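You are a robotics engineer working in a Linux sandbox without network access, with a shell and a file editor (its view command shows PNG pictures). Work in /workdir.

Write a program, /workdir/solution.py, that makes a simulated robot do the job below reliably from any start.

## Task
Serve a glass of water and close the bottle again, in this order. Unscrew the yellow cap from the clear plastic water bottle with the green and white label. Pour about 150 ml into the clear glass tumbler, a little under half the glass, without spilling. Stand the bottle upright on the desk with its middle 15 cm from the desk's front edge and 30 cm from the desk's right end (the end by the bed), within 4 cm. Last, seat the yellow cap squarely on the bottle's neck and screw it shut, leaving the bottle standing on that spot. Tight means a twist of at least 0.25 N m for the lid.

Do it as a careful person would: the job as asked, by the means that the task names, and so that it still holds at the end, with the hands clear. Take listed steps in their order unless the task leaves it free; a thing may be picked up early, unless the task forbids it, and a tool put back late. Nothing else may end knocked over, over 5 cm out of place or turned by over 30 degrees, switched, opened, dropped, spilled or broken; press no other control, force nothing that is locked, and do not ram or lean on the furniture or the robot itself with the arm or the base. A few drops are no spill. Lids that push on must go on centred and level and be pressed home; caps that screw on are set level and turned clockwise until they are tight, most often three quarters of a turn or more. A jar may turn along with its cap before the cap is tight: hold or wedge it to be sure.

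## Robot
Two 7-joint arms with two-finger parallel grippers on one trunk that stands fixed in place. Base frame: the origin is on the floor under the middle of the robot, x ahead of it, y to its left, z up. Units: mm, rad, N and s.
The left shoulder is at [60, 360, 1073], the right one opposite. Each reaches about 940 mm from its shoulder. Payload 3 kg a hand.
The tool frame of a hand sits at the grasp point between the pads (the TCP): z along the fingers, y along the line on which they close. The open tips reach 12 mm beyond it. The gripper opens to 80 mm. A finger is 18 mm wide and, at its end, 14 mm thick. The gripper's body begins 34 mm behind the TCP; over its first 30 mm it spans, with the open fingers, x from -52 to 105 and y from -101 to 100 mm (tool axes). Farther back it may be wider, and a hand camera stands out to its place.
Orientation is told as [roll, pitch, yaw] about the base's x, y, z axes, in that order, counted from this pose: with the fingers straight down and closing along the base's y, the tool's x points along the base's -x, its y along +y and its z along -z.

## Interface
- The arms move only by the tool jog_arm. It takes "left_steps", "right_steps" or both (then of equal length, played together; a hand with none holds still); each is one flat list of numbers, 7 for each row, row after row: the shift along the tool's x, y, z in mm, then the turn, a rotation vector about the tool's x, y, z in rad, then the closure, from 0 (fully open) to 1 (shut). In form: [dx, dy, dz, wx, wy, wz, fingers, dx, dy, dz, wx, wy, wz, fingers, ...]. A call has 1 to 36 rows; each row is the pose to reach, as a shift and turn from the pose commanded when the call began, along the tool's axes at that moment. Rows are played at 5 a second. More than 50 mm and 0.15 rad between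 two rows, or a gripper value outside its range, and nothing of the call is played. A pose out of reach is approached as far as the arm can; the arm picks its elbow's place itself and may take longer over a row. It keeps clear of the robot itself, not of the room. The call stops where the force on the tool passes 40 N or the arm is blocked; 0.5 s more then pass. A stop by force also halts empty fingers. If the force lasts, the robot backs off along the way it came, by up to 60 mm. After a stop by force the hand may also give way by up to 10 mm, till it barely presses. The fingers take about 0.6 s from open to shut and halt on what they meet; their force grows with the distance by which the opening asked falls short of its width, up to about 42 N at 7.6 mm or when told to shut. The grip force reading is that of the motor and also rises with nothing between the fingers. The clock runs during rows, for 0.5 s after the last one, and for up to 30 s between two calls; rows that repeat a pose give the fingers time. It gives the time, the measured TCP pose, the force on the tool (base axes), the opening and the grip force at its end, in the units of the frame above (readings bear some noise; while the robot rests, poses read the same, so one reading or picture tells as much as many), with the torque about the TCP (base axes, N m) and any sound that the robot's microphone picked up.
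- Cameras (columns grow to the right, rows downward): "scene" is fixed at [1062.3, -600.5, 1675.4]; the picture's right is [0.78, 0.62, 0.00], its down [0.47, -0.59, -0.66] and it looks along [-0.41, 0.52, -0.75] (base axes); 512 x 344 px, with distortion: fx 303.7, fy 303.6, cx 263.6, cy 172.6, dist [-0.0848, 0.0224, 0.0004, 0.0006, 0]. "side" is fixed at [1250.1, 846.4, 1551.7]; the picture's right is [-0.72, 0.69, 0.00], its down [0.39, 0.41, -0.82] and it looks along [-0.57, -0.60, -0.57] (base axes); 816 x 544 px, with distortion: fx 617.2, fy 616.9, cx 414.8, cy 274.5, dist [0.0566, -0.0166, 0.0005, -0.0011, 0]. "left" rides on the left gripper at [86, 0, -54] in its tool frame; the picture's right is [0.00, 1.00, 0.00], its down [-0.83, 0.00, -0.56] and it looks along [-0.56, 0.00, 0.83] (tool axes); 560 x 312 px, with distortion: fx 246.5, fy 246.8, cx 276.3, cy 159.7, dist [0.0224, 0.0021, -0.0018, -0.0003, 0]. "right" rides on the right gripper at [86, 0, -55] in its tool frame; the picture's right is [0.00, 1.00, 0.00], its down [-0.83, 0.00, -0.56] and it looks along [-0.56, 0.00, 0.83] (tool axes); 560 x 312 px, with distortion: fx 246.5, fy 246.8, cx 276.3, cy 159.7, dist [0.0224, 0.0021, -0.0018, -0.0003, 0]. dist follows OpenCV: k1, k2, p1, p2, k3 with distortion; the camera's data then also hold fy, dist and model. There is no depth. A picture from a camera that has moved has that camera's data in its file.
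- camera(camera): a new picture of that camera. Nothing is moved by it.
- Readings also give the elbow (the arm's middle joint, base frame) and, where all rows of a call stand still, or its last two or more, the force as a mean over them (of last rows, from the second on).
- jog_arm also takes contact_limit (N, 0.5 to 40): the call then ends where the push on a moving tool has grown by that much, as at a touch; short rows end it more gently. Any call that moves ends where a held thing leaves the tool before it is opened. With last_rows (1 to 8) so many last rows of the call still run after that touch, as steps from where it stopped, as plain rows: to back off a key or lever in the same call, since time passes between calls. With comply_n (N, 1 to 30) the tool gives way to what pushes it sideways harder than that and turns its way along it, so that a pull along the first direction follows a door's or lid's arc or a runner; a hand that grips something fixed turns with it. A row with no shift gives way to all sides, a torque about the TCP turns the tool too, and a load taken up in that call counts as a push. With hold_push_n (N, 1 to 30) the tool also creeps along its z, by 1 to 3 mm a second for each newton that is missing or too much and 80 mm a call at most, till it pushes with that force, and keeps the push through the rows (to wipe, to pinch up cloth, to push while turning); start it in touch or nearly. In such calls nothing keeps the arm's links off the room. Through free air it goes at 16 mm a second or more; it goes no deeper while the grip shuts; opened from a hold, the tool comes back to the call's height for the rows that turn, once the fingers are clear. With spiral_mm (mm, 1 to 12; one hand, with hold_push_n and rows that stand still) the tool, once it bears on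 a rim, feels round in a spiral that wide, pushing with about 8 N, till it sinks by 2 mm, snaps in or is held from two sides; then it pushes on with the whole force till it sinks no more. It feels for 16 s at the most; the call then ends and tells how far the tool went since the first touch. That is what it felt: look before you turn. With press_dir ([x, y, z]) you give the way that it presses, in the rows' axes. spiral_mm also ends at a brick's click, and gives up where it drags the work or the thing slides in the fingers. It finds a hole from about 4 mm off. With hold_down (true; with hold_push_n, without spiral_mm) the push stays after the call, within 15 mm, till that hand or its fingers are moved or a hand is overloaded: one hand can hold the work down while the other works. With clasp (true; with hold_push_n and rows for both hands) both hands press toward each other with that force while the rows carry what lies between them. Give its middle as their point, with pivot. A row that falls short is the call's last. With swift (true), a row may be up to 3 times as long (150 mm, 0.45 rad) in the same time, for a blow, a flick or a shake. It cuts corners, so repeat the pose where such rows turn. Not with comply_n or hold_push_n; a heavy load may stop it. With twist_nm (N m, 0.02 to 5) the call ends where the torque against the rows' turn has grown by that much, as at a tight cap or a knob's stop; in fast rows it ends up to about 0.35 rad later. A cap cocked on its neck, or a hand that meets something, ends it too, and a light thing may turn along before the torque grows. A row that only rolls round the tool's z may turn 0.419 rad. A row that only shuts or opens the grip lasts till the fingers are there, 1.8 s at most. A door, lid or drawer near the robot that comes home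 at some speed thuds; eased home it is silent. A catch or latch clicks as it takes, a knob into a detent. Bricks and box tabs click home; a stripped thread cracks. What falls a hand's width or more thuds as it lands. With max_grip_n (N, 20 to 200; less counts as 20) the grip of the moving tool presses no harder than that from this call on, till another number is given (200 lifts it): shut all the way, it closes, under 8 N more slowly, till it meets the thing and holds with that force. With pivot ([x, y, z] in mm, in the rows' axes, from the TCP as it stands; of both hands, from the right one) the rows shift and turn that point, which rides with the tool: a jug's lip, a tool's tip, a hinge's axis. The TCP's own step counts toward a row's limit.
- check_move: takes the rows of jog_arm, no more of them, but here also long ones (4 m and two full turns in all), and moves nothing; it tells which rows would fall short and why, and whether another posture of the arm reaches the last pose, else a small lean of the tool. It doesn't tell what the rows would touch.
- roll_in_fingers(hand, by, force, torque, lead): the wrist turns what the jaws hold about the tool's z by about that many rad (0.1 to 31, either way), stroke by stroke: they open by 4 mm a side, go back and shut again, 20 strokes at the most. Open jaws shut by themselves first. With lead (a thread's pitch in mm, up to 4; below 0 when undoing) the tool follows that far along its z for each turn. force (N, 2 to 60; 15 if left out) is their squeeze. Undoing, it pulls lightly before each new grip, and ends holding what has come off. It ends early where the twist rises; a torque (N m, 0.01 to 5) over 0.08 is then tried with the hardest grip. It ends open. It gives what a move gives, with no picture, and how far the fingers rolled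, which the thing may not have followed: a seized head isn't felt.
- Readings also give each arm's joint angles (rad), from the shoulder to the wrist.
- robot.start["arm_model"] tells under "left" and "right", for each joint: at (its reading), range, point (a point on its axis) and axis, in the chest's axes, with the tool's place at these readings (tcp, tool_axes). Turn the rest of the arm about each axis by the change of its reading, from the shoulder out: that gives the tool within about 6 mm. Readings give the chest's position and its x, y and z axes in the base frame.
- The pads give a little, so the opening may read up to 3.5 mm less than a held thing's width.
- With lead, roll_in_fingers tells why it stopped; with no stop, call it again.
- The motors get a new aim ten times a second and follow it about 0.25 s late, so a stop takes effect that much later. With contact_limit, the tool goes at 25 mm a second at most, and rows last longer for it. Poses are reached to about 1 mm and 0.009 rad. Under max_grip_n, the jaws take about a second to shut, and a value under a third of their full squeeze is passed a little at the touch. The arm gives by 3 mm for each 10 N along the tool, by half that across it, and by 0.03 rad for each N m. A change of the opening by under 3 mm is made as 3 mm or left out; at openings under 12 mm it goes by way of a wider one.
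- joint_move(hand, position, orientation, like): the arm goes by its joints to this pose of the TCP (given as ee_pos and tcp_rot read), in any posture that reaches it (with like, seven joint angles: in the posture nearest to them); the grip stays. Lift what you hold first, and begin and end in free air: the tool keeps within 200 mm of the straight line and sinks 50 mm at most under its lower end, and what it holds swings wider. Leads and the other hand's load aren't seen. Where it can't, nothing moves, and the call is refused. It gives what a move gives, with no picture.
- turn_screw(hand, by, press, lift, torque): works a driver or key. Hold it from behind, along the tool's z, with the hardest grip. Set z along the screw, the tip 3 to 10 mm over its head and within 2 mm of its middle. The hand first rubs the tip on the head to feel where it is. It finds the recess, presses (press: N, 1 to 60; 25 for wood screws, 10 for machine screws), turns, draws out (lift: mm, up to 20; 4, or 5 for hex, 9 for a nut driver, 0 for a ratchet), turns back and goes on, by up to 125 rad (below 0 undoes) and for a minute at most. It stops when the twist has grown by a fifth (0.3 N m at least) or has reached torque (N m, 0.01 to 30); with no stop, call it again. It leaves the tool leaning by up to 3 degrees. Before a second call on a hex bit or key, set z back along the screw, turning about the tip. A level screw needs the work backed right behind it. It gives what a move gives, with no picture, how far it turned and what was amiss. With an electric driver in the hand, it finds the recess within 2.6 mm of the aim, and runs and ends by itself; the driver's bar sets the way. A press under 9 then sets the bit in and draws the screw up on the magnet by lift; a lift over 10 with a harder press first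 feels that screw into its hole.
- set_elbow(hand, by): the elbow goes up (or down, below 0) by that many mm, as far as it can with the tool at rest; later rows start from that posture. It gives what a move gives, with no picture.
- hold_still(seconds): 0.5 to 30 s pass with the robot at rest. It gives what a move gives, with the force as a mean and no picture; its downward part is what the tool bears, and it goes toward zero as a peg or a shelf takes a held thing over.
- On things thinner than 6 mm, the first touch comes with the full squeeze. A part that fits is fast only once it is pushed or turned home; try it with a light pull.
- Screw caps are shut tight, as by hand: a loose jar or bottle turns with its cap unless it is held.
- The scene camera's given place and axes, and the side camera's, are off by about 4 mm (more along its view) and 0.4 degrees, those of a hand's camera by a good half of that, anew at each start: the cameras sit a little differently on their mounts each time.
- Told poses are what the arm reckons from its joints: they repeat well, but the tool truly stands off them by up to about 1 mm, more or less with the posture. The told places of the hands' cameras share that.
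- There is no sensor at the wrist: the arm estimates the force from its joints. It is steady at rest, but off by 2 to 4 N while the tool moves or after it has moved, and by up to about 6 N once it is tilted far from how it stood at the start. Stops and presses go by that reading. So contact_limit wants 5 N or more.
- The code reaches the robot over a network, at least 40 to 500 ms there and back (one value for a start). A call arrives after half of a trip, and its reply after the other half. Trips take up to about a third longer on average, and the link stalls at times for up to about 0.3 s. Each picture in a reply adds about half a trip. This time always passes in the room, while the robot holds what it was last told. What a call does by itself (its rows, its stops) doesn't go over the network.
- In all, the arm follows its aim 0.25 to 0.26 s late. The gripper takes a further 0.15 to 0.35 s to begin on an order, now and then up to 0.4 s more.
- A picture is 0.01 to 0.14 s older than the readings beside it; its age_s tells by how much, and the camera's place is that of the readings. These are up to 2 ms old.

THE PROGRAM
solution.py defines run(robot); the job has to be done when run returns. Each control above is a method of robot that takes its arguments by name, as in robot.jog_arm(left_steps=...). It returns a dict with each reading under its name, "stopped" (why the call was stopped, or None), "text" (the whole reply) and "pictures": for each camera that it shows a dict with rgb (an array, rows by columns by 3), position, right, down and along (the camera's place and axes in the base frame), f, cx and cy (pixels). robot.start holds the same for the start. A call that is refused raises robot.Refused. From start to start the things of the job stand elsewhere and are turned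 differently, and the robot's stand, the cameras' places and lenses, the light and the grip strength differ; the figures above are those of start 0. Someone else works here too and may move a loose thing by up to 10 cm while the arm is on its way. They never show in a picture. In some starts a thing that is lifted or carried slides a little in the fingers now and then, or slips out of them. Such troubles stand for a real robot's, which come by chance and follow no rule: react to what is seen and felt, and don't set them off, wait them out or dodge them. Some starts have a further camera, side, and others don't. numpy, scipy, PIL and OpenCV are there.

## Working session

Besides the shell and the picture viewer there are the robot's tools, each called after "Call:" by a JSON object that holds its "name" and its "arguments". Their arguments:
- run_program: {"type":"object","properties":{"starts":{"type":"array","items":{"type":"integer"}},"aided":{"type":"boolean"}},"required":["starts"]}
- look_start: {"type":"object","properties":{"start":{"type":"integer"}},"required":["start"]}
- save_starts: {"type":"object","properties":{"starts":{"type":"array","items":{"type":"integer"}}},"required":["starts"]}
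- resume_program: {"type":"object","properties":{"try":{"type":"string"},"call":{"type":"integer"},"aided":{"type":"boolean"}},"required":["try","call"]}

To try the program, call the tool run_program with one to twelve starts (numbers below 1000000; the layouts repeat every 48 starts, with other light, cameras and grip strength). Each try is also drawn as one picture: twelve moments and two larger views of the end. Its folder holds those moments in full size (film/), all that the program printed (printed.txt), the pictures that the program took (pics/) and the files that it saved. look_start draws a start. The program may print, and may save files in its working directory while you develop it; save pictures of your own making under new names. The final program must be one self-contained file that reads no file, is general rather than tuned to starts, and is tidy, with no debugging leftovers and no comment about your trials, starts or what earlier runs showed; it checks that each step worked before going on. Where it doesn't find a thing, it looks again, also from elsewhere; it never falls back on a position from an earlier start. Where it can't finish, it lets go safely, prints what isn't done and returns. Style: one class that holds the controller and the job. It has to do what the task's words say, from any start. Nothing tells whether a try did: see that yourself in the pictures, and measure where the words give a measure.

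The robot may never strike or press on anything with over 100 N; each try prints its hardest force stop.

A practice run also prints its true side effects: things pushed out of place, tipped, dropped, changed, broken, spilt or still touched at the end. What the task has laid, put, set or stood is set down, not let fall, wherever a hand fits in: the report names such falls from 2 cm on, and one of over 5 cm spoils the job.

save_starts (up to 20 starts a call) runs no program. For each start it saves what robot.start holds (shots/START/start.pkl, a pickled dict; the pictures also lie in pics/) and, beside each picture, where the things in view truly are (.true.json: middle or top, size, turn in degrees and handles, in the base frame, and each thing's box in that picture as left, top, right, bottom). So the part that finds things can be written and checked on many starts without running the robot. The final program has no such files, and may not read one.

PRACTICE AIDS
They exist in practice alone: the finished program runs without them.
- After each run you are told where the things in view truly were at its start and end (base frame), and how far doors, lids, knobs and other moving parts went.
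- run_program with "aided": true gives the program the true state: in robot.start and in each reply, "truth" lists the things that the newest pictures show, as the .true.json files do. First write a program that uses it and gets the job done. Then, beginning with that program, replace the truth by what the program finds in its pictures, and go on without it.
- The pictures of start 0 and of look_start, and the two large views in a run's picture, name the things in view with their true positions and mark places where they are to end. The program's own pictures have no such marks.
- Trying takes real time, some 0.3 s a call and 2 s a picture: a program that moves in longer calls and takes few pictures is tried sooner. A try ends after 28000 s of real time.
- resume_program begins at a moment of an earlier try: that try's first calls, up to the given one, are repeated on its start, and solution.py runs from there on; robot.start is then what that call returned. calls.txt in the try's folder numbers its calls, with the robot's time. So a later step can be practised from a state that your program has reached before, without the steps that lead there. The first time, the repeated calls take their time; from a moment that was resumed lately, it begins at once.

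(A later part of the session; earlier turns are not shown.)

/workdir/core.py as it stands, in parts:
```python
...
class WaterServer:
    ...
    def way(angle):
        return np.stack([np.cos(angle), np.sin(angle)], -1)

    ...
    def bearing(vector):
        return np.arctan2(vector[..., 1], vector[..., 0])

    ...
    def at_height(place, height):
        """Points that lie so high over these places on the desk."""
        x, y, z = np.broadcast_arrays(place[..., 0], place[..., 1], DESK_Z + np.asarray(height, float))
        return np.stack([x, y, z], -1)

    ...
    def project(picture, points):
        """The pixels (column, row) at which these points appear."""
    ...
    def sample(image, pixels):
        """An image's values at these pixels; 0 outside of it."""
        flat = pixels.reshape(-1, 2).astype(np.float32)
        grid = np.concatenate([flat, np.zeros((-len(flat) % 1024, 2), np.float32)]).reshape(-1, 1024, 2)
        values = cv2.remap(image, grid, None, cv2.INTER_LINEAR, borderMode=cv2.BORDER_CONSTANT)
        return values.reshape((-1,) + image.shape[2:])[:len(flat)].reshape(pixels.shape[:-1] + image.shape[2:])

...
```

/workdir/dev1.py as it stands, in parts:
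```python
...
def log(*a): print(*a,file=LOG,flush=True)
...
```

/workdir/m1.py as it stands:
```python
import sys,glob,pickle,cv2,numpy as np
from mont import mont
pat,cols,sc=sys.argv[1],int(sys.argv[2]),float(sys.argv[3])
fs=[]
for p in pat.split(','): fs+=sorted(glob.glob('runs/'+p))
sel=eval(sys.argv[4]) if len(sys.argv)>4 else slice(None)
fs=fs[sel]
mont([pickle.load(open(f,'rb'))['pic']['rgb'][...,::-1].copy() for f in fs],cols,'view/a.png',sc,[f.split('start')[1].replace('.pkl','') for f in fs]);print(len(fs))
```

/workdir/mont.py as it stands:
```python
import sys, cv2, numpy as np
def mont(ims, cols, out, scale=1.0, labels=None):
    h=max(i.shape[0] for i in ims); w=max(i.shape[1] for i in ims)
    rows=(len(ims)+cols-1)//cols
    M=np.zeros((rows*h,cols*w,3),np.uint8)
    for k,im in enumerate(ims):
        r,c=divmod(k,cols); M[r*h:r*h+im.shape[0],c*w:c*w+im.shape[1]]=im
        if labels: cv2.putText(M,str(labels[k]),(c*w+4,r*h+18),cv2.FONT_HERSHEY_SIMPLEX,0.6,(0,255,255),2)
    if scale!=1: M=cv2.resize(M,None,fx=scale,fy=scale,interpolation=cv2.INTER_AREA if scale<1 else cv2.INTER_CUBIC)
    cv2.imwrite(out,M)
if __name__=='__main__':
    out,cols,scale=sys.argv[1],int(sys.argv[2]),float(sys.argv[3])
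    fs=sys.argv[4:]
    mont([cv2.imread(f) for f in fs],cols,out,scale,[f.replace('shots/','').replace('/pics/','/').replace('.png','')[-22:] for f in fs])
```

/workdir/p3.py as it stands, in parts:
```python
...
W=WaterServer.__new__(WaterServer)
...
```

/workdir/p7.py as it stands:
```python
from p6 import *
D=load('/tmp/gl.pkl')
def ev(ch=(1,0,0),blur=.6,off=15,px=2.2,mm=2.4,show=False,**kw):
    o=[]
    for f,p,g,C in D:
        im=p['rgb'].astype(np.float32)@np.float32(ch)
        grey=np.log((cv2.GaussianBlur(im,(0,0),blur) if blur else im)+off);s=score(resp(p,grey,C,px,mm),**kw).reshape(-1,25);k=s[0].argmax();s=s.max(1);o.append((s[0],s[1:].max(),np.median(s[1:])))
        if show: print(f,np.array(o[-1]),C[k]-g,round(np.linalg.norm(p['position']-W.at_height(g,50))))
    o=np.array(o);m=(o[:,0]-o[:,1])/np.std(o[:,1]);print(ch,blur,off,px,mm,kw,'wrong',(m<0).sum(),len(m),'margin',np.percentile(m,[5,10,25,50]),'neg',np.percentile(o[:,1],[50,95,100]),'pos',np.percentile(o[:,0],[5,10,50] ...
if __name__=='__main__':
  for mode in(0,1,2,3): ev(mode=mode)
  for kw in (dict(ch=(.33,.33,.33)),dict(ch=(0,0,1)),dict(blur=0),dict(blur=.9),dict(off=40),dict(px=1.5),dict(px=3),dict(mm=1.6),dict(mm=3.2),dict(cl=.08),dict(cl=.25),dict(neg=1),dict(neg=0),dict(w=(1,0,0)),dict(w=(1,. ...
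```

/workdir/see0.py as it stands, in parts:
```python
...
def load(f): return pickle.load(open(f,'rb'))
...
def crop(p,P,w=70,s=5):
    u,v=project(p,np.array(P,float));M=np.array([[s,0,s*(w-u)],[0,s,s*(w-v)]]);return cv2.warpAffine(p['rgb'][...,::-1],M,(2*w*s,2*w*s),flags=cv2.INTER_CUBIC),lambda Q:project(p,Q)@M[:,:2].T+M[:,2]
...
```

```bash
cd /workdir && python3 - <<'E'
from p7 import *
ev(mode=3,show=True,blur=0)
E
python3 m1.py '010_start[12]/*check_glass*.pkl' 4 0.75
```

```text
start1/001_survey_right.pkl [0.57 0.33 0.18] [-1.5  -2.75] 395
start1/004_close_right.pkl [0.48 0.33 0.16] [ 4. -2.] 290
start1/005_close_right.pkl [0.87 0.39 0.22] [-0.75 -3.25] 290
start1/006_check_glass_right.pkl [0.61 0.45 0.24] [ 1.5  -4.75] 459
start1/010_check_glass_right.pkl [0.61 0.46 0.24] [ 1.5 -4.5] 459
start1/020_check_glass_right.pkl [0.34 0.54 0.27] [ 2.75 -4.  ] 241
start1/023_check_glass_right.pkl [0.42 0.49 0.27] [ 2.75 -2.  ] 241
start1/048_check_glass_right.pkl [0.28 0.49 0.27] [2. 0.] 241
start1/050_check_glass_right.pkl [0.49 0.45 0.24] [ 0.   -4.75] 461
start10/001_survey_right.pkl [0.93 0.32 0.21] [-2.5 -1. ] 430
start10/002_survey_left.pkl [0.75 0.3  0.17] [-0.25  3.  ] 531
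start10/004_close_right.pkl [0.97 0.41 0.24] [ 1.   -1.75] 290
start10/005_close_right.pkl [0.87 0.32 0.21] [-1.75 -0.25] 290
start10/006_check_glass_right.pkl [0.54 0.42 0.26] [-1.   -6.25] 560
start10/010_check_glass_right.pkl [0.47 0.39 0.23] [-0.25 -5.  ] 560
start10/020_check_glass_right.pkl [0.46 0.58 0.3 ] [ 1.   -1.75] 239
start10/023_check_glass_right.pkl [0.45 0.43 0.29] [1.  0.5] 239
start10/048_check_glass_right.pkl [0.41 0.41 0.29] [1.75 1.5 ] 239
start10/050_check_glass_right.pkl [0.36 0.47 0.28] [ 0.25 -3.75] 561
start12/001_survey_right.pkl [0.79 0.3  0.18] [ 2.   -0.75] 415
start12/002_survey_left.pkl [0.89 0.33 0.16] [-3.25 -2.  ] 527
start12/004_close_right.pkl [0.72 0.33 0.18] [0. 0.] 290
start12/005_close_right.pkl [0.78 0.32 0.21] [2. 0.] 290
start12/006_check_glass_right.pkl [0.47 0.34 0.23] [2.   1.25] 541
start12/010_check_glass_right.pkl [0.44 0.34 0.23] [2. 2.] 541
start12/020_check_glass_right.pkl [0.29 0.42 0.25] [-9.5   4.75] 407
start12/023_check_glass_right.pkl [0.19 0.38 0.26] [-4.75  7.25] 407
start12/049_check_glass_right.pkl [0.13 0.4  0.26] [-0.75  2.75] 407
start12/051_check_glass_right.pkl [0.22 0.35 0.23] [6.   4.75] 540
start15/001_survey_right.pkl [0.72 0.35 0.2 ] [-0.75  3.75] 622
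start15/002_survey_left.pkl [0.46 0.27 0.2 ] [4. 1.] 528
start15/004_close_right.pkl [0.63 0.35 0.21] [-4.75 -0.25] 637
start15/005_close_right.pkl [0.47 0.4  0.2 ] [-4.75  3.  ] 638
start15/006_check_glass_right.pkl [0.47 0.42 0.27] [-4.75 -9.  ] 839
start15/010_check_glass_right.pkl [0.5  0.42 0.27] [-5.5 -9. ] 839
start15/020_check_glass_right.pkl [0.66 0.45 0.23] [-4.   -3.75] 526
start15/023_check_glass_right.pkl [0.51 0.34 0.21] [-4.75 -6.5 ] 526
start15/049_check_glass_right.pkl [0.49 0.33 0.21] [-5.25 -7.  ] 526
start15/051_check_glass_right.pkl [0.29 0.41 0.24] [  5.5 -10.5] 837
start19/001_survey_right.pkl [0.67 0.3  0.18] [-1.75  1.25] 466
start19/002_survey_left.pkl [0.82 0.36 0.19] [-1.    3.25] 526
start19/004_close_right.pkl [0.79 0.34 0.2 ] [-2.25 -3.25] 289
start19/005_close_right.pkl [0.79 0.49 0.17] [-3.  2.] 290
start19/006_check_glass_right.pkl [0.27 0.4  0.22] [-2.5 -5.5] 616
start19/015_check_glass_right.pkl [0.34 0.33 0.23] [-9.75 -1.25] 240
start19/018_check_glass_right.pkl [0.35 0.34 0.22] [-9.75 -2.  ] 240
start19/044_check_glass_right.pkl [0.39 0.36 0.21] [-10.5   -1.25] 240
start19/046_check_glass_right.pkl [0.26 0.39 0.21] [-1.  -1.5] 615
start2/001_survey_right.pkl [0.87 0.32 0.2 ] [ 1.75 -2.75] 478
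start2/002_survey_left.pkl [0.59 0.29 0.17] [3.75 1.25] 543
start2/004_close_right.pkl [0.81 0.33 0.21] [1.75 1.25] 290
start2/005_close_right.pkl [0.75 0.51 0.16] [ 1.5  -0.75] 289
start2/006_check_glass_right.pkl [0.42 0.49 0.26] [ 2.25 -7.5 ] 622
start2/010_check_glass_right.pkl [0.42 0.47 0.26] [ 2.25 -7.5 ] 622
start2/020_check_glass_right.pkl [0.38 0.35 0.22] [1.75 1.25] 241
start2/023_check_glass_right.pkl [0.29 0.33 0.2 ] [1.75 0.  ] 241
start2/049_check_glass_right.pkl [0.39 0.31 0.21] [1.75 0.  ] 241
start2/051_check_glass_right.pkl [0.4  0.4  0.24] [ 4.5  -7.25] 623
start3/001_survey_right.pkl [0.81 0.28 0.18] [-3.   -1.25] 491
start3/002_survey_left.pkl [0.79 0.26 0.18] [-1. -4.] 610
start3/004_close_right.pkl [0.92 0.3  0.19] [-2.25 -2.75] 289
start3/005_close_right.pkl [0.71 0.36 0.16] [-1.75  0.  ] 290
start3/006_check_glass_right.pkl [0.32 0.35 0.24] [-3.75 -6.75] 589
start3/010_check_glass_right.pkl [0.29 0.32 0.25] [-4.25 -8.  ] 589
start3/020_check_glass_right.pkl [0.42 0.36 0.26] [-1.   -5.25] 312
start3/023_check_glass_right.pkl [0.35 0.38 0.23] [-0.25 -3.25] 312
start3/049_check_glass_right.pkl [0.31 0.37 0.2 ] [ 0.25 -2.75] 312
start3/051_check_glass_right.pkl [0.25 0.32 0.21] [-6.5 -9.5] 590
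start31/001_survey_right.pkl [0.8  0.31 0.19] [-1.   -1.25] 412
start31/002_survey_left.pkl [0.91 0.35 0.18] [3. 2.] 517
start31/004_close_right.pkl [0.75 0.28 0.2 ] [3. 0.] 289
start31/005_close_right.pkl [0.77 0.37 0.22] [ 1.   -0.75] 289
start31/006_check_glass_right.pkl [0.49 0.4  0.23] [3.75 0.  ] 542
start31/010_check_glass_right.pkl [0.46 0.44 0.24] [ 3.   -0.75] 542
start31/020_check_glass_right.pkl [0.2  0.42 0.26] [10.5   0.75] 408
start31/023_check_glass_right.pkl [0.19 0.47 0.25] [-5.5   2.75] 409
start31/051_check_glass_right.pkl [0.25 0.46 0.25] [-9.  0.] 409
start31/053_check_glass_right.pkl [0.26 0.42 0.23] [1.75 9.5 ] 542
start4/001_survey_right.pkl [0.92 0.38 0.21] [-1.25 -1.  ] 453
start4/002_survey_left.pkl [0.81 0.32 0.19] [0.75 1.  ] 532
start4/004_close_right.pkl [0.9  0.32 0.22] [ 0.75 -1.  ] 290
start4/005_close_right.pkl [0.78 0.29 0.2 ] [-2.   0.5] 290
start4/006_check_glass_right.pkl [0.37 0.41 0.26] [-1.25 -4.25] 592
start4/010_check_glass_right.pkl [0.36 0.43 0.26] [-0.75 -4.5 ] 592
start4/020_check_glass_right.pkl [0.26 0.45 0.28] [8.  6.5] 311
start4/023_check_glass_right.pkl [0.25 0.48 0.3 ] [4. 7.] 311
start4/048_check_glass_right.pkl [0.27 0.49 0.29] [2.5  2.25] 311
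start4/050_check_glass_right.pkl [0.21 0.43 0.26] [-0.75 -4.25] 591
start6/001_survey_right.pkl [0.86 0.34 0.19] [ 0.25 -1.75] 428
start6/002_survey_left.pkl [0.87 0.34 0.18] [1.   3.75] 511
start6/004_close_right.pkl [0.85 0.32 0.19] [-2.25 -2.25] 290
start6/005_close_right.pkl [0.85 0.44 0.23] [-1.    1.75] 290
start6/006_check_glass_right.pkl [0.43 0.45 0.26] [-1.75 -1.75] 573
start6/010_check_glass_right.pkl [0.39 0.46 0.25] [-1.75 -1.75] 573
start7/001_survey_right.pkl [0.42 0.31 0.17] [-0.25 -4.  ] 540
start7/002_survey_left.pkl [0.63 0.3  0.16] [-0.25  1.25] 428
start7/004_close_right.pkl [0.62 0.28 0.19] [-3.  0.] 289
start7/005_close_right.pkl [0.57 0.3  0.2 ] [-1.75  2.  ] 289
start7/006_check_glass_right.pkl [0.13 0.35 0.22] [-4.25 -7.25] 771
start7/010_check_glass_right.pkl [0.11 0.33 0.21] [-7.5 -5.5] 771
start7/020_check_glass_right.pkl [0.24 0.41 0.23] [10.5  1.5] 311
start7/023_check_glass_right.pkl [0.27 0.45 0.2 ] [9.75 3.5 ] 311
start7/041_check_glass_right.pkl [0.24 0.41 0.2 ] [9.75 3.5 ] 311
start7/043_check_glass_right.pkl [0.11 0.34 0.21] [-5.75 -9.5 ] 771
start9/001_survey_right.pkl [0.86 0.31 0.18] [-6.    1.25] 465
start9/002_survey_left.pkl [0.92 0.31 0.19] [-0.75  5.25] 501
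start9/004_close_right.pkl [0.75 0.36 0.22] [-1.25 -6.  ] 289
start9/005_close_right.pkl [0.71 0.41 0.18] [-6.  2.] 289
start9/006_check_glass_right.pkl [0.43 0.43 0.26] [-5.5  -8.75] 633
start9/010_check_glass_right.pkl [0.41 0.43 0.25] [-5.5 -9.5] 634
start9/019_check_glass_right.pkl [0.32 0.4  0.26] [-9.5   1.25] 312
start9/022_check_glass_right.pkl [0.33 0.42 0.28] [-8.    1.25] 312
start9/048_check_glass_right.pkl [0.31 0.4  0.27] [-8.    0.75] 312
start9/050_check_glass_right.pkl [0.28 0.4  0.23] [ 4. -8.] 634
(1, 0, 0) 0 15 2.2 2.4 {'mode': 3} wrong 45 114 margin [-3.43 -3.12 -1.24  1.16] neg [0.37 0.49 0.58] pos [0.19 0.25 0.46]
12
```

View /workdir/view/a.png

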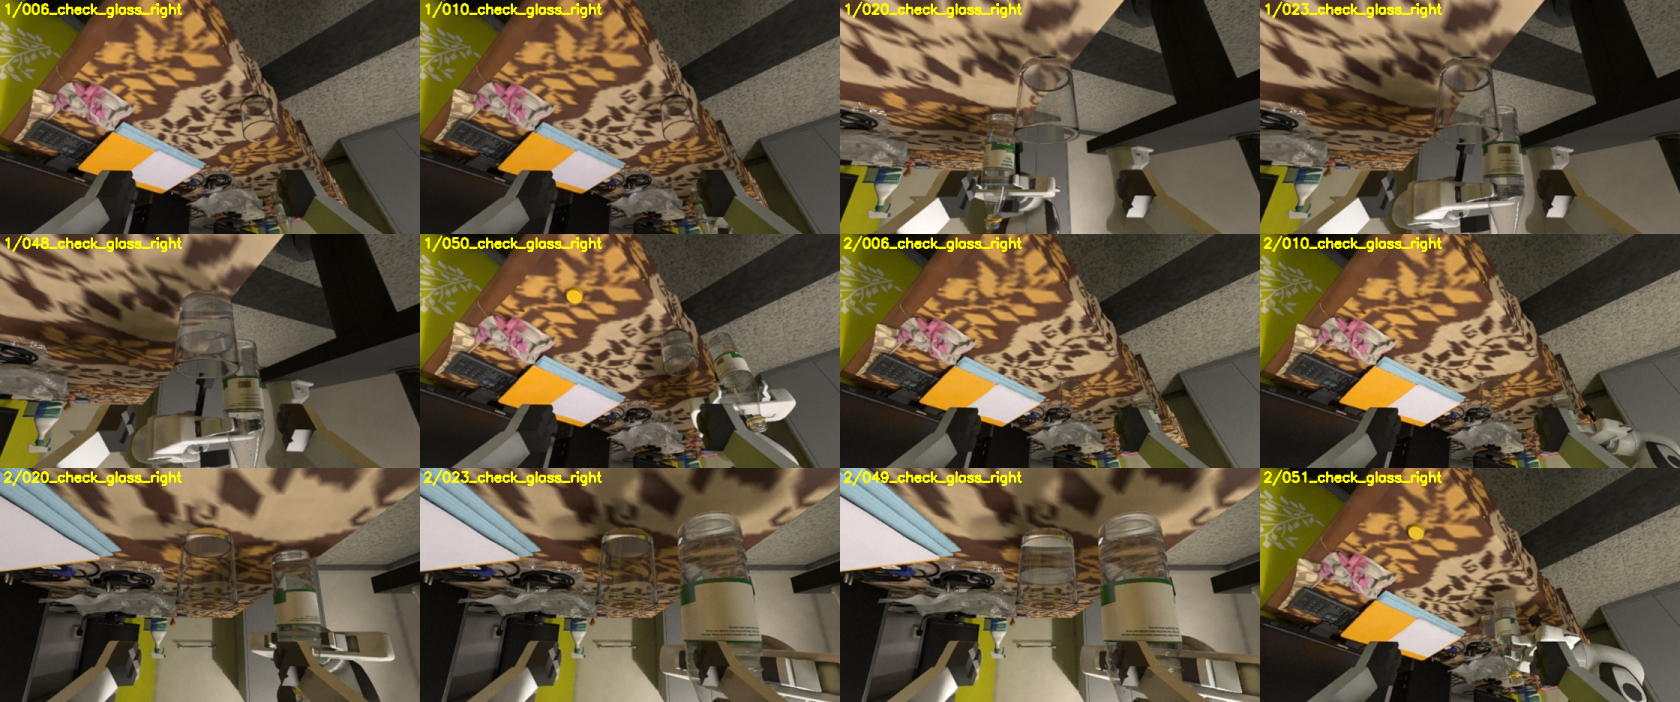

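```bash
cd /workdir && cat > p8.py <<'E'
from see0 import *
from mont import mont
ims=[];lab=[]
for i in (1,2,3,4,7,9,10,12,15,19,31):
    fs=sorted(glob.glob(f'runs/010_start{i}/*_m_right.pkl'));d=load(fs[0]);p=d['pic'];g=np.array(d['truth']['tumbler']['centre']);v=p['position']-g;D=np.linalg.norm(v);el=np.degrees(np.arcsin(v[2]/D))
    print(i,round(D),round(el),round(np.degrees(np.arctan2(-v[1],-v[0]))))
    if i in(1,3,12,15,19):
      for f in (fs[0],fs[-12],fs[-8],fs[-4],fs[-1],glob.glob(f'runs/010_start{i}/*final*')[0]):
        p=load(f)['pic'];w=int(75*246/D*1.15);im,_=crop(p,g+[0,0,10],w,4);ims.append(cv2.resize(im,(280,280),interpolation=cv2.INTER_AREA));lab.append(f'{i} {D:.0f} {el:.0f}')
mont(ims,6,'view/a.png',1,lab)
E
python3 p8.py
```

```text
1 242 27 113
2 242 20 90
3 314 26 68
4 313 27 90
7 313 20 90
9 313 27 90
10 241 27 90
12 409 26 113
15 528 26 68
19 242 27 90
31 410 19 112
```

View /workdir/view/a.png

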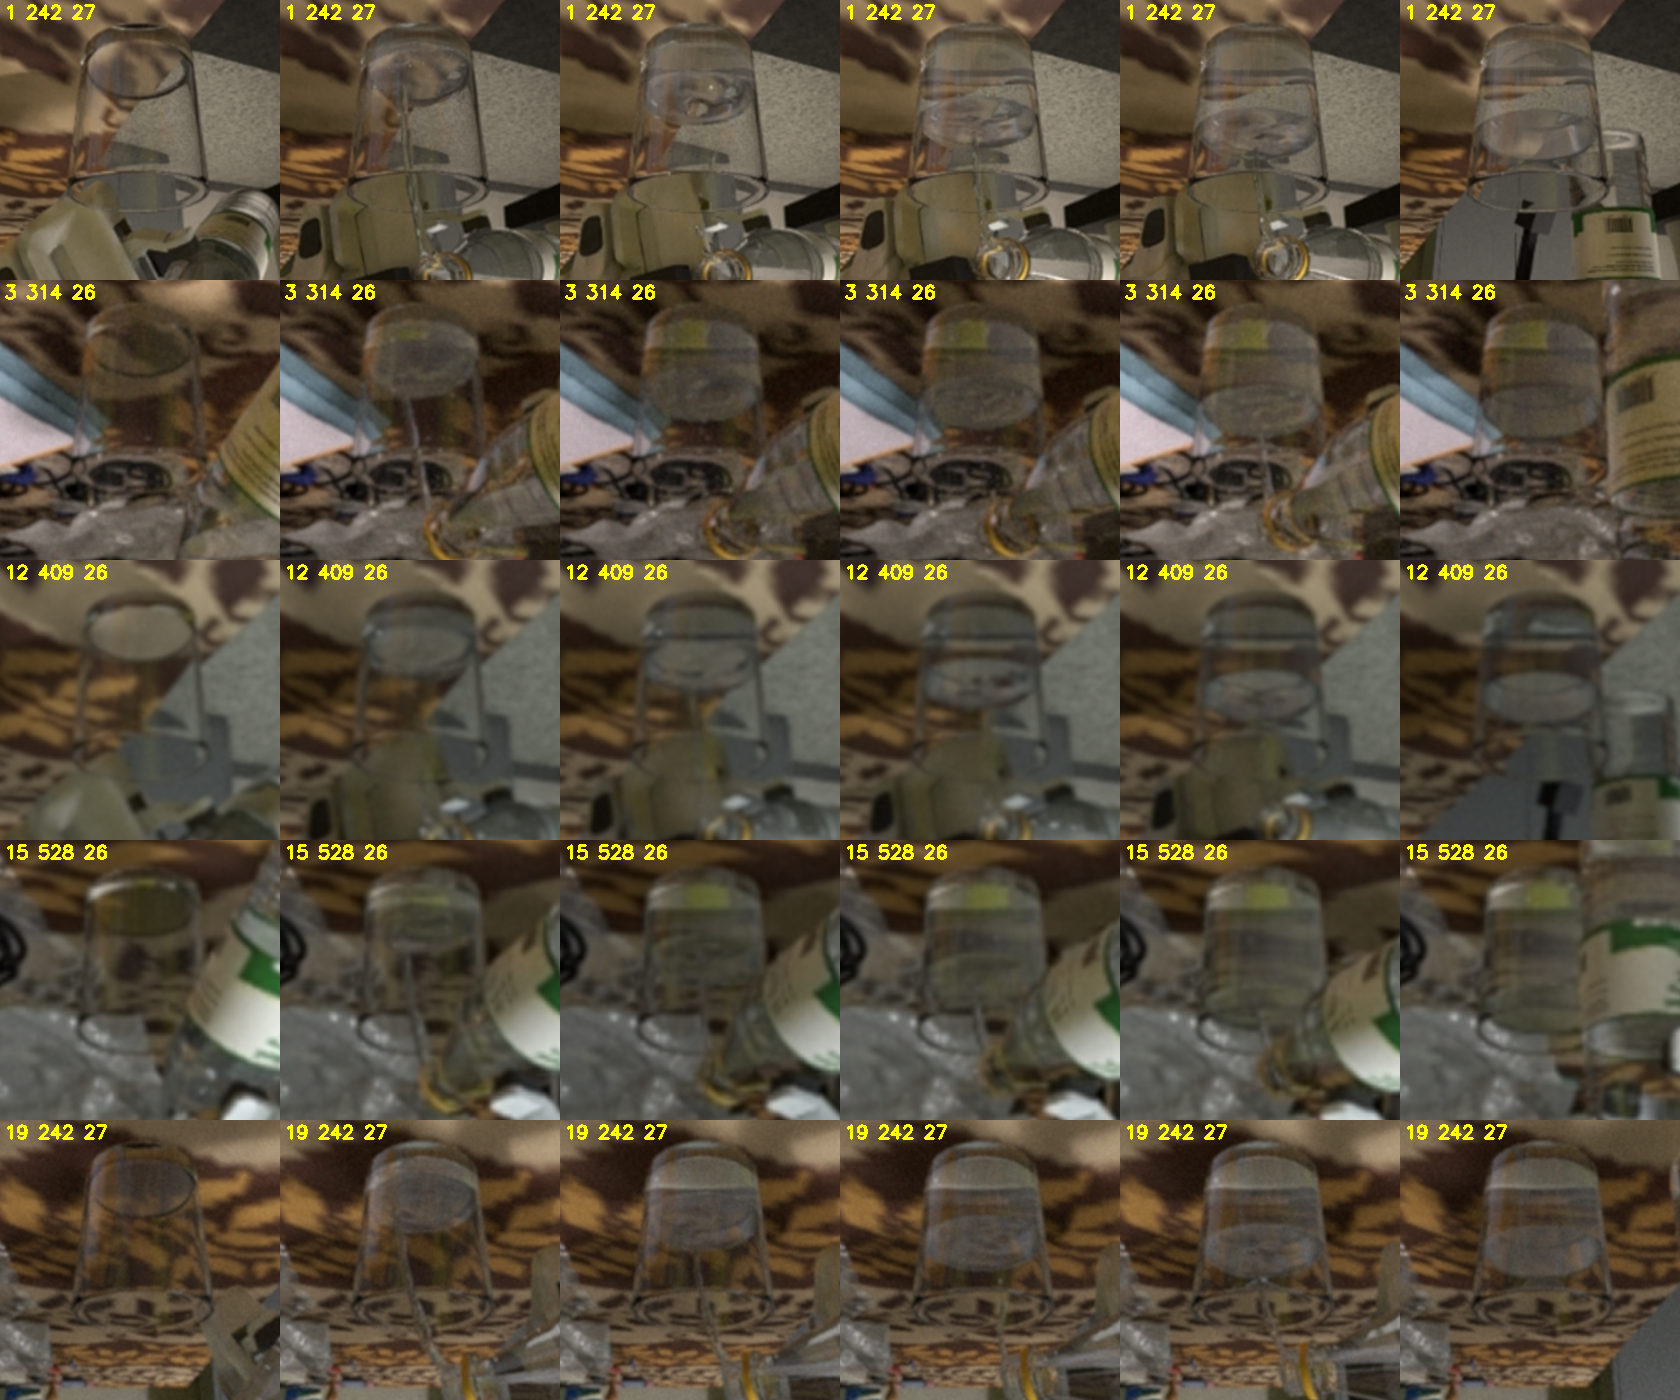

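```bash
cd /workdir && cat > p9.py <<'E'
from see0 import *
from mont import mont
ims=[];lab=[]
for i in (1,10,4):
    fs=sorted(glob.glob(f'runs/010_start{i}/*_sight_neck_right.pkl')+glob.glob(f'runs/010_start{i}/*_sight_cap_right.pkl'))
    for f in [fs[k] for k in (1,-6,-4,-3,-2,-1)]:
        d=load(f);p=d['pic'];g=np.array(d['truth']['water bottle']['centre'])+[0,0,104]
        if i==1 and f==fs[-1]: g=np.array(d['truth']['lid']['centre'])
        im,pr=crop(p,g,70 if g[2]>900 else 23,2 if g[2]>900 else 6);ims.append(np.clip(im*1.4,0,255).astype(np.uint8));lab.append(f.split('start')[1][:7])
mont(ims,6,'view/a.png',1,lab)
E
python3 p9.py; grep "neck\|cap " runs/010_start1/log.txt runs/010_start10/log.txt | cut -c1-140
```

```text
runs/010_start1/log.txt:cap  52.7 [675.  71. 990.] 0 [675.  70. 887.] 0 [ 676.2   69.9 1027.3]
runs/010_start1/log.txt:cap  56.2 [675.  70. 990.] 0 [675.  70. 887.] 0 [675.7  70.6 992.8]
runs/010_start1/log.txt:neck 83.6 [   0.    0. -141.] [ 0.3 -0.5  3.3] 1 0.3 [675.  70. 887.] 0
runs/010_start1/log.txt:neck 88.4 [-76. 429.  86.] [-0.5 -0.4  2.7] 1 0.0 [675.  70. 887.] 0
runs/010_start1/log.txt:neck 161.9 [ 18. 179. 100.] [0.3 0.1 6.5] 0 0.4 [ 770. -180.  887.] 1
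runs/010_start1/log.txt:neck 165.5 [   1.    0. -141.] [0.7 0.  6.9] 0 0.2 [ 770. -180.  887.] 1
runs/010_start1/log.txt:neck 166.6 [   0.    0. -123.] [0.5 0.5 6.7] 0 0.2 [ 770. -180.  887.] 1
runs/010_start1/log.txt:neck 167.6 [   0.    0. -123.] [0.6 0.3 7.1] 0 0.2 [ 770. -180.  887.] 1
runs/010_start1/log.txt:neck 169.9 [   0.    0. -113.] [1.  0.3 6.6] 0 0.2 [ 770. -180.  887.] 1
runs/010_start1/log.txt:cap  218.0 [ 703. -294.  786.] 180 [ 769. -180.  887.] 0 [ 770.5 -180.6 1002.4]
runs/010_start1/log.txt:cap  225.6 [ 703. -294.  786.] 180 [ 769. -180.  886.] 0 [ 770.3 -180.3 1052.4]
runs/010_start10/log.txt:cap  55.6 [676.  91. 990.] 0 [675.  91. 887.] 0 [ 673.6   91.3 1028.7]
runs/010_start10/log.txt:cap  58.9 [676.  90. 990.] 0 [675.  90. 887.] 0 [674.5  90.9 994.3]
runs/010_start10/log.txt:neck 87.5 [  -1.    0. -141.] [1.1 0.8 4.6] 0 0.3 [675.  90. 887.] 0
runs/010_start10/log.txt:neck 93.2 [-77. 500.  87.] [0.8 0.4 4.6] 0 0.1 [675.  90. 887.] 0
runs/010_start10/log.txt:neck 185.6 [ 18. 196. 100.] [ 0.4 -0.3  6.6] 0 0.2 [ 764. -224.  887.] 1
runs/010_start10/log.txt:neck 189.8 [   2.   -1. -142.] [ 0.8 -0.1  6.9] 0 0.2 [ 764. -224.  887.] 0
runs/010_start10/log.txt:neck 191.5 [   0.    0. -124.] [1.4 0.  7.3] 0 0.2 [ 764. -224.  887.] 1
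runs/010_start10/log.txt:neck 193.0 [  -1.    0. -124.] [ 0.4 -0.3  7.4] 0 0.2 [ 764. -224.  887.] 1
runs/010_start10/log.txt:neck 195.9 [   0.    1. -106.] [ 1.3 -0.   6.9] 0 0.2 [ 764. -223.  888.] 0
runs/010_start10/log.txt:cap  245.1 [ 765. -224.  990.] 1 [ 764. -223.  887.] 1 [ 764.2 -223.  1000.8]
runs/010_start10/log.txt:cap  253.4 [ 763. -223.  990.] 0 [ 763. -223.  886.] 0 [ 764.6 -223.3 1050.7]
```

View /workdir/view/a.png

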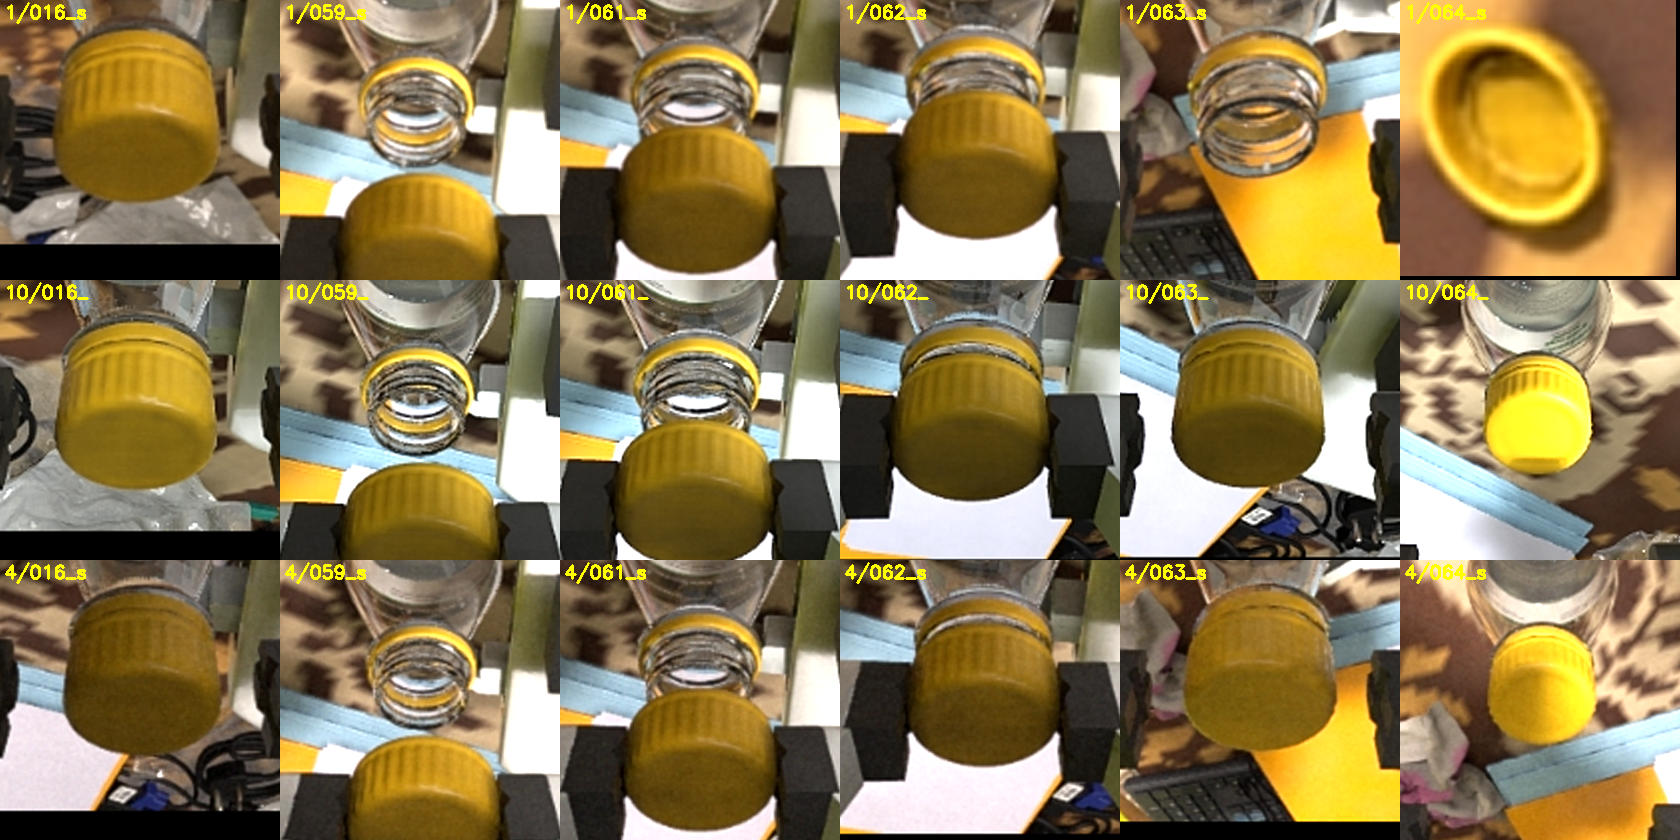

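```bash
cd /workdir && cat > p10.py <<'E'
from p3 import *
def yel(p):
    r,g,b=np.moveaxis(np.log(cv2.GaussianBlur(p['rgb'].astype(np.float32),(0,0),.7)+6),-1,0)
    return np.clip(np.minimum((g-b-.6)/.5,(r-g-.02)/.1),0,1)
H=np.arange(188,226,.5)
for tag,k in (('sight_cap',0),('sight_neck',-4),('sight_neck',-2),('sight_neck',-1),('sight_cap',-2)):
    rows=[];lat=[]
    for i in (2,3,4,7,9,10,12,15,19,31):
        d=load(sorted(glob.glob(f'runs/010_start{i}/*_{tag}_right.pkl'))[k]);p=d['pic'];b=np.array(d['truth']['water bottle']['centre'][:2]);Y=yel(p)
        a=W.bearing(p['position'][:2]-b)+np.radians(np.linspace(-30,30,13))
        rows.append(W.sample(Y,W.project(p,W.at_height(b+15.6*W.way(a),H[:,None]))).mean(1))
    print(tag,k);
    for r in rows: print(''.join(' .:-=+*#%@'[int(v*9.99)] for v in r))
    print(''.join(str(int(h)%10) if h%1==0 else ' ' for h in H))
E
python3 p10.py
```

```text
sight_cap 0
                            :-+#%@@@@@@@@@@@@@@@@@@@@@@@@@@@@@@@@@@@@@@@@@@@
                   .:=*%@@@@@@@@@@@@@@@@@@@@@@@@@@@@@@@@@@@@@@@@@@@@@@@@@@@@
                      .-+%@@@@@@@@@@@@@@@@@@@@@@@@@@@@@@@%@@@@@@@@@@@@@@@@@@
                    .:=+#%%@@@@@@@@@@@@@@@@@@@@@@@@@%%%%@@@@@@@@@@@@@@@@@@@@
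          .:=*%@@@@@@@@@@@@@@@@@@@@@@@@@@@@@@@@%%%@@@@@@@@@@@@@@@@@@@@@@@@@@
                       .:-=*#%%@@@@@@@@@@@@@@@@@@@@@@@@@@@@@@@%%@@@@@@@@@@@@
                            .-+#%@@@@@@@@@@@@@@@@@@@@@@@@@@@@@@%%%@@@@@@@@@@
                    .:-+#%%@@@@@@@@@@@@@@@@@@@@@@@@@@@@@%%%%@@@@@@@@@@@@@@@@
           .:=*%@@@@@@@@@@@@@@@@@@@@@@@@@@@@@@@@%%%@@@@@@@@@@@@@@@@@@@@@@@@@
                     .-+%@@@@@@@@@@@@@@@@@@@@@@@@@@@@@@@@@%%@@@@@@@@@@@@@@@@
8 9 0 1 2 3 4 5 6 7 8 9 0 1 2 3 4 5 6 7 8 9 0 1 2 3 4 5 6 7 8 9 0 1 2 3 4 5 Traceback (most recent call last):
  File "/workdir/p10.py", line 9, in <module>
    d=load(sorted(glob.glob(f'runs/010_start{i}/*_{tag}_right.pkl'))[k]);p=d['pic'];b=np.array(d['truth']['water bottle']['centre'][:2]);Y=yel(p)
           ~~~~~~~~~~~~~~~~~~~~~~~~~~~~~~~~~~~~~~~~~~~~~~~~~~~~~~~~~^^^
IndexError: list index out of range
```

```bash
cd /workdir && sed -i "s/for tag,k in .*/for tag,k in (('sight_neck',-2),('sight_neck',-1),('sight_cap',-2)):/; s/for i in (2,3,4,7,9,10,12,15,19,31)/for i in (1,2,3,4,7,9,10,12,15,19,31)/" p10.py && python3 p10.py
```

```text
Traceback (most recent call last):
  File "/workdir/p10.py", line 9, in <module>
    d=load(sorted(glob.glob(f'runs/010_start{i}/*_{tag}_right.pkl'))[k]);p=d['pic'];b=np.array(d['truth']['water bottle']['centre'][:2]);Y=yel(p)
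           ~~~~~~~~~~~~~~~~~~~~~~~~~~~~~~~~~~~~~~~~~~~~~~~~~~~~~~~~~^^^
IndexError: list index out of range
```

```bash
cd /workdir && ls runs/010_start*/*neck* | awk -F/ '{print $2}' | uniq -c; sed -i "s/for i in (1,2,3,4,7,9,10,12,15,19,31)/for i in [i for i in (1,2,3,4,7,9,10,12,15,19,31) if len(glob.glob(f'runs\/010_start{i}\/*neck*'))>4]/" p10.py && python3 p10.py; tail -5 runs/010_start3/log.txt | cut -c1-200
```

```text
      7 010_start1
      7 010_start10
      7 010_start12
      7 010_start15
      7 010_start19
      7 010_start2
      7 010_start3
      8 010_start31
      7 010_start4
      7 010_start7
      1 010_start9
sight_neck -2
             .:=#%@@@#=:.                                         .-+#@@@@@@
                             :*@@@@#=.                                    ..
                     :+%@@@#=.                                        :+@@@@
                     .=%@@@%+:                                      .:+%@@@@
                        .-=*###*=:.                               .:=*%%@@@@
                        .=#%@@%*-.                                         :
                                .=#%@%*-.                                   
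                        :=*%@@%*-.                                      ..-*
              .-*%@%#+:.                                          -*@@@@@@@@
                   :=#@@@@#=:                                           ..-*
8 9 0 1 2 3 4 5 6 7 8 9 0 1 2 3 4 5 6 7 8 9 0 1 2 3 4 5 6 7 8 9 0 1 2 3 4 5 
sight_neck -1
               :+%@@@@*-.                      .=%@@@@@@@@@@@@@@@@@@@@@@@@%%
                           :%@@@@#:      +%@@@@@@@@@@@@@@@@@@@@@@%@@@@@@@@@@
                      -#@@@#:       -#@@@@@@@@@@@@@@@%@@@@@@@@%%@@@@@@@@@@@@
                    .+@@@@#=      -%@@@@@@@@@@@@@@@@@@@@@@@%%@@@@@@@@@@@@@@@
                    .:=*#%#*-:    .-*%@@@@@@@@@@@@@@@@@@@%##%@@@@@@@@@@@@@@@
                          .-=*#%%#=:.   .-=*#%@@@@@@@@@@@@@@%@@@@@@@@@@@@@@@
                                =%@@@*:      .=%@@@@@@@@@@@@@@@@@@@@@@%%@@@@
                         :=*%%%*=:.     :*%@@@@@@@@@@@@@@@@@@@@@%#%@@@@@@@@@
                :#@@%#=.      :#@@@@@@@@@@@@@@@@@@@@@@@@%%%@@@@@@@@@@@@@@@@@
                    .=#@@@@*-.                          -#@@@@@@@@@@@@@@@@@@
8 9 0 1 2 3 4 5 6 7 8 9 0 1 2 3 4 5 6 7 8 9 0 1 2 3 4 5 6 7 8 9 0 1 2 3 4 5 
sight_cap -2
                 .-+%@@@@@%*-                             .....             
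                       .=#@@@@@@@@@@@@@@@@@@@@@@@@@@@@@@@@@@@@@@@%@@@@@@@@@@
                    .=*#%%%%%###%%@%%%%%%%%@@@@@@@@@@@@@@@@@@@@@@@@@@@@@@@@@
                :+#%@@@@@%@@@@@@@@%%%%%%@@%%%@@@@@@@%@@@@@@@@@@@@@@@@@@@@@@@
                .:=+*#%%%%%%@@@@@@%%%@@@@@@@@@@@@@%%%@@@@@@@@@@@@@@@@@@@@@@@
                        .:-+*##%%%%%%@@@@@@@@@@@@@@@%%%%%%@@%%%@@@@@@@@@@@@@
                            .-+*#%%%%%%@@@@@@@@@%%@@%%%%%@@@@@@%%@@@@@@@@@@@
                  .:-=+*###+=-=+*%@@@@@@@@@@@@@@@@@@@@@@@@%#%@@@@@@@@@@@@@@@
               .+%@@@@@@@@@@@@@@@@@@@@@@@@@@@@@@@@%%@@@@@@@@@@@@@@@@@@@@@@@@
                           .=*#%%@@@@@@@@@@@@@@@@@@@@@@@@@@@@@@@@@@@@@@@@@@@
8 9 0 1 2 3 4 5 6 7 8 9 0 1 2 3 4 5 6 7 8 9 0 1 2 3 4 5 6 7 8 9 0 1 2 3 4 5 
   t 179.5 stopped in row 10 (right hand): the force on the tool changed by as much as was asked; the commanded pose now lies on the row's line, as far along as the tool got L [768.2, -176.9, 912.1] 5
neck 179.5 [   0.    0. -106.] [-1.6  0.4  6.7] 0 0.2 [ 769. -178.  887.] 0
   t 208.1 fingers rolled: 4.224 | strokes: 4 | stopped: the twist at the wrist rose to the torque asked for L [768.2, -176.8, 912.0] 55.9 R [769.1, -178.3, 997.0] 47.6
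cap  208.1 [ 769. -178.  990.] 0 [ 769. -178.  887.] 0 [ 769.1 -178.3  997. ]
cap  216.2 [ 769. -177.  990.] 0 [ 769. -177.  886.] 0 [ 769.  -178.6 1046.9]
```

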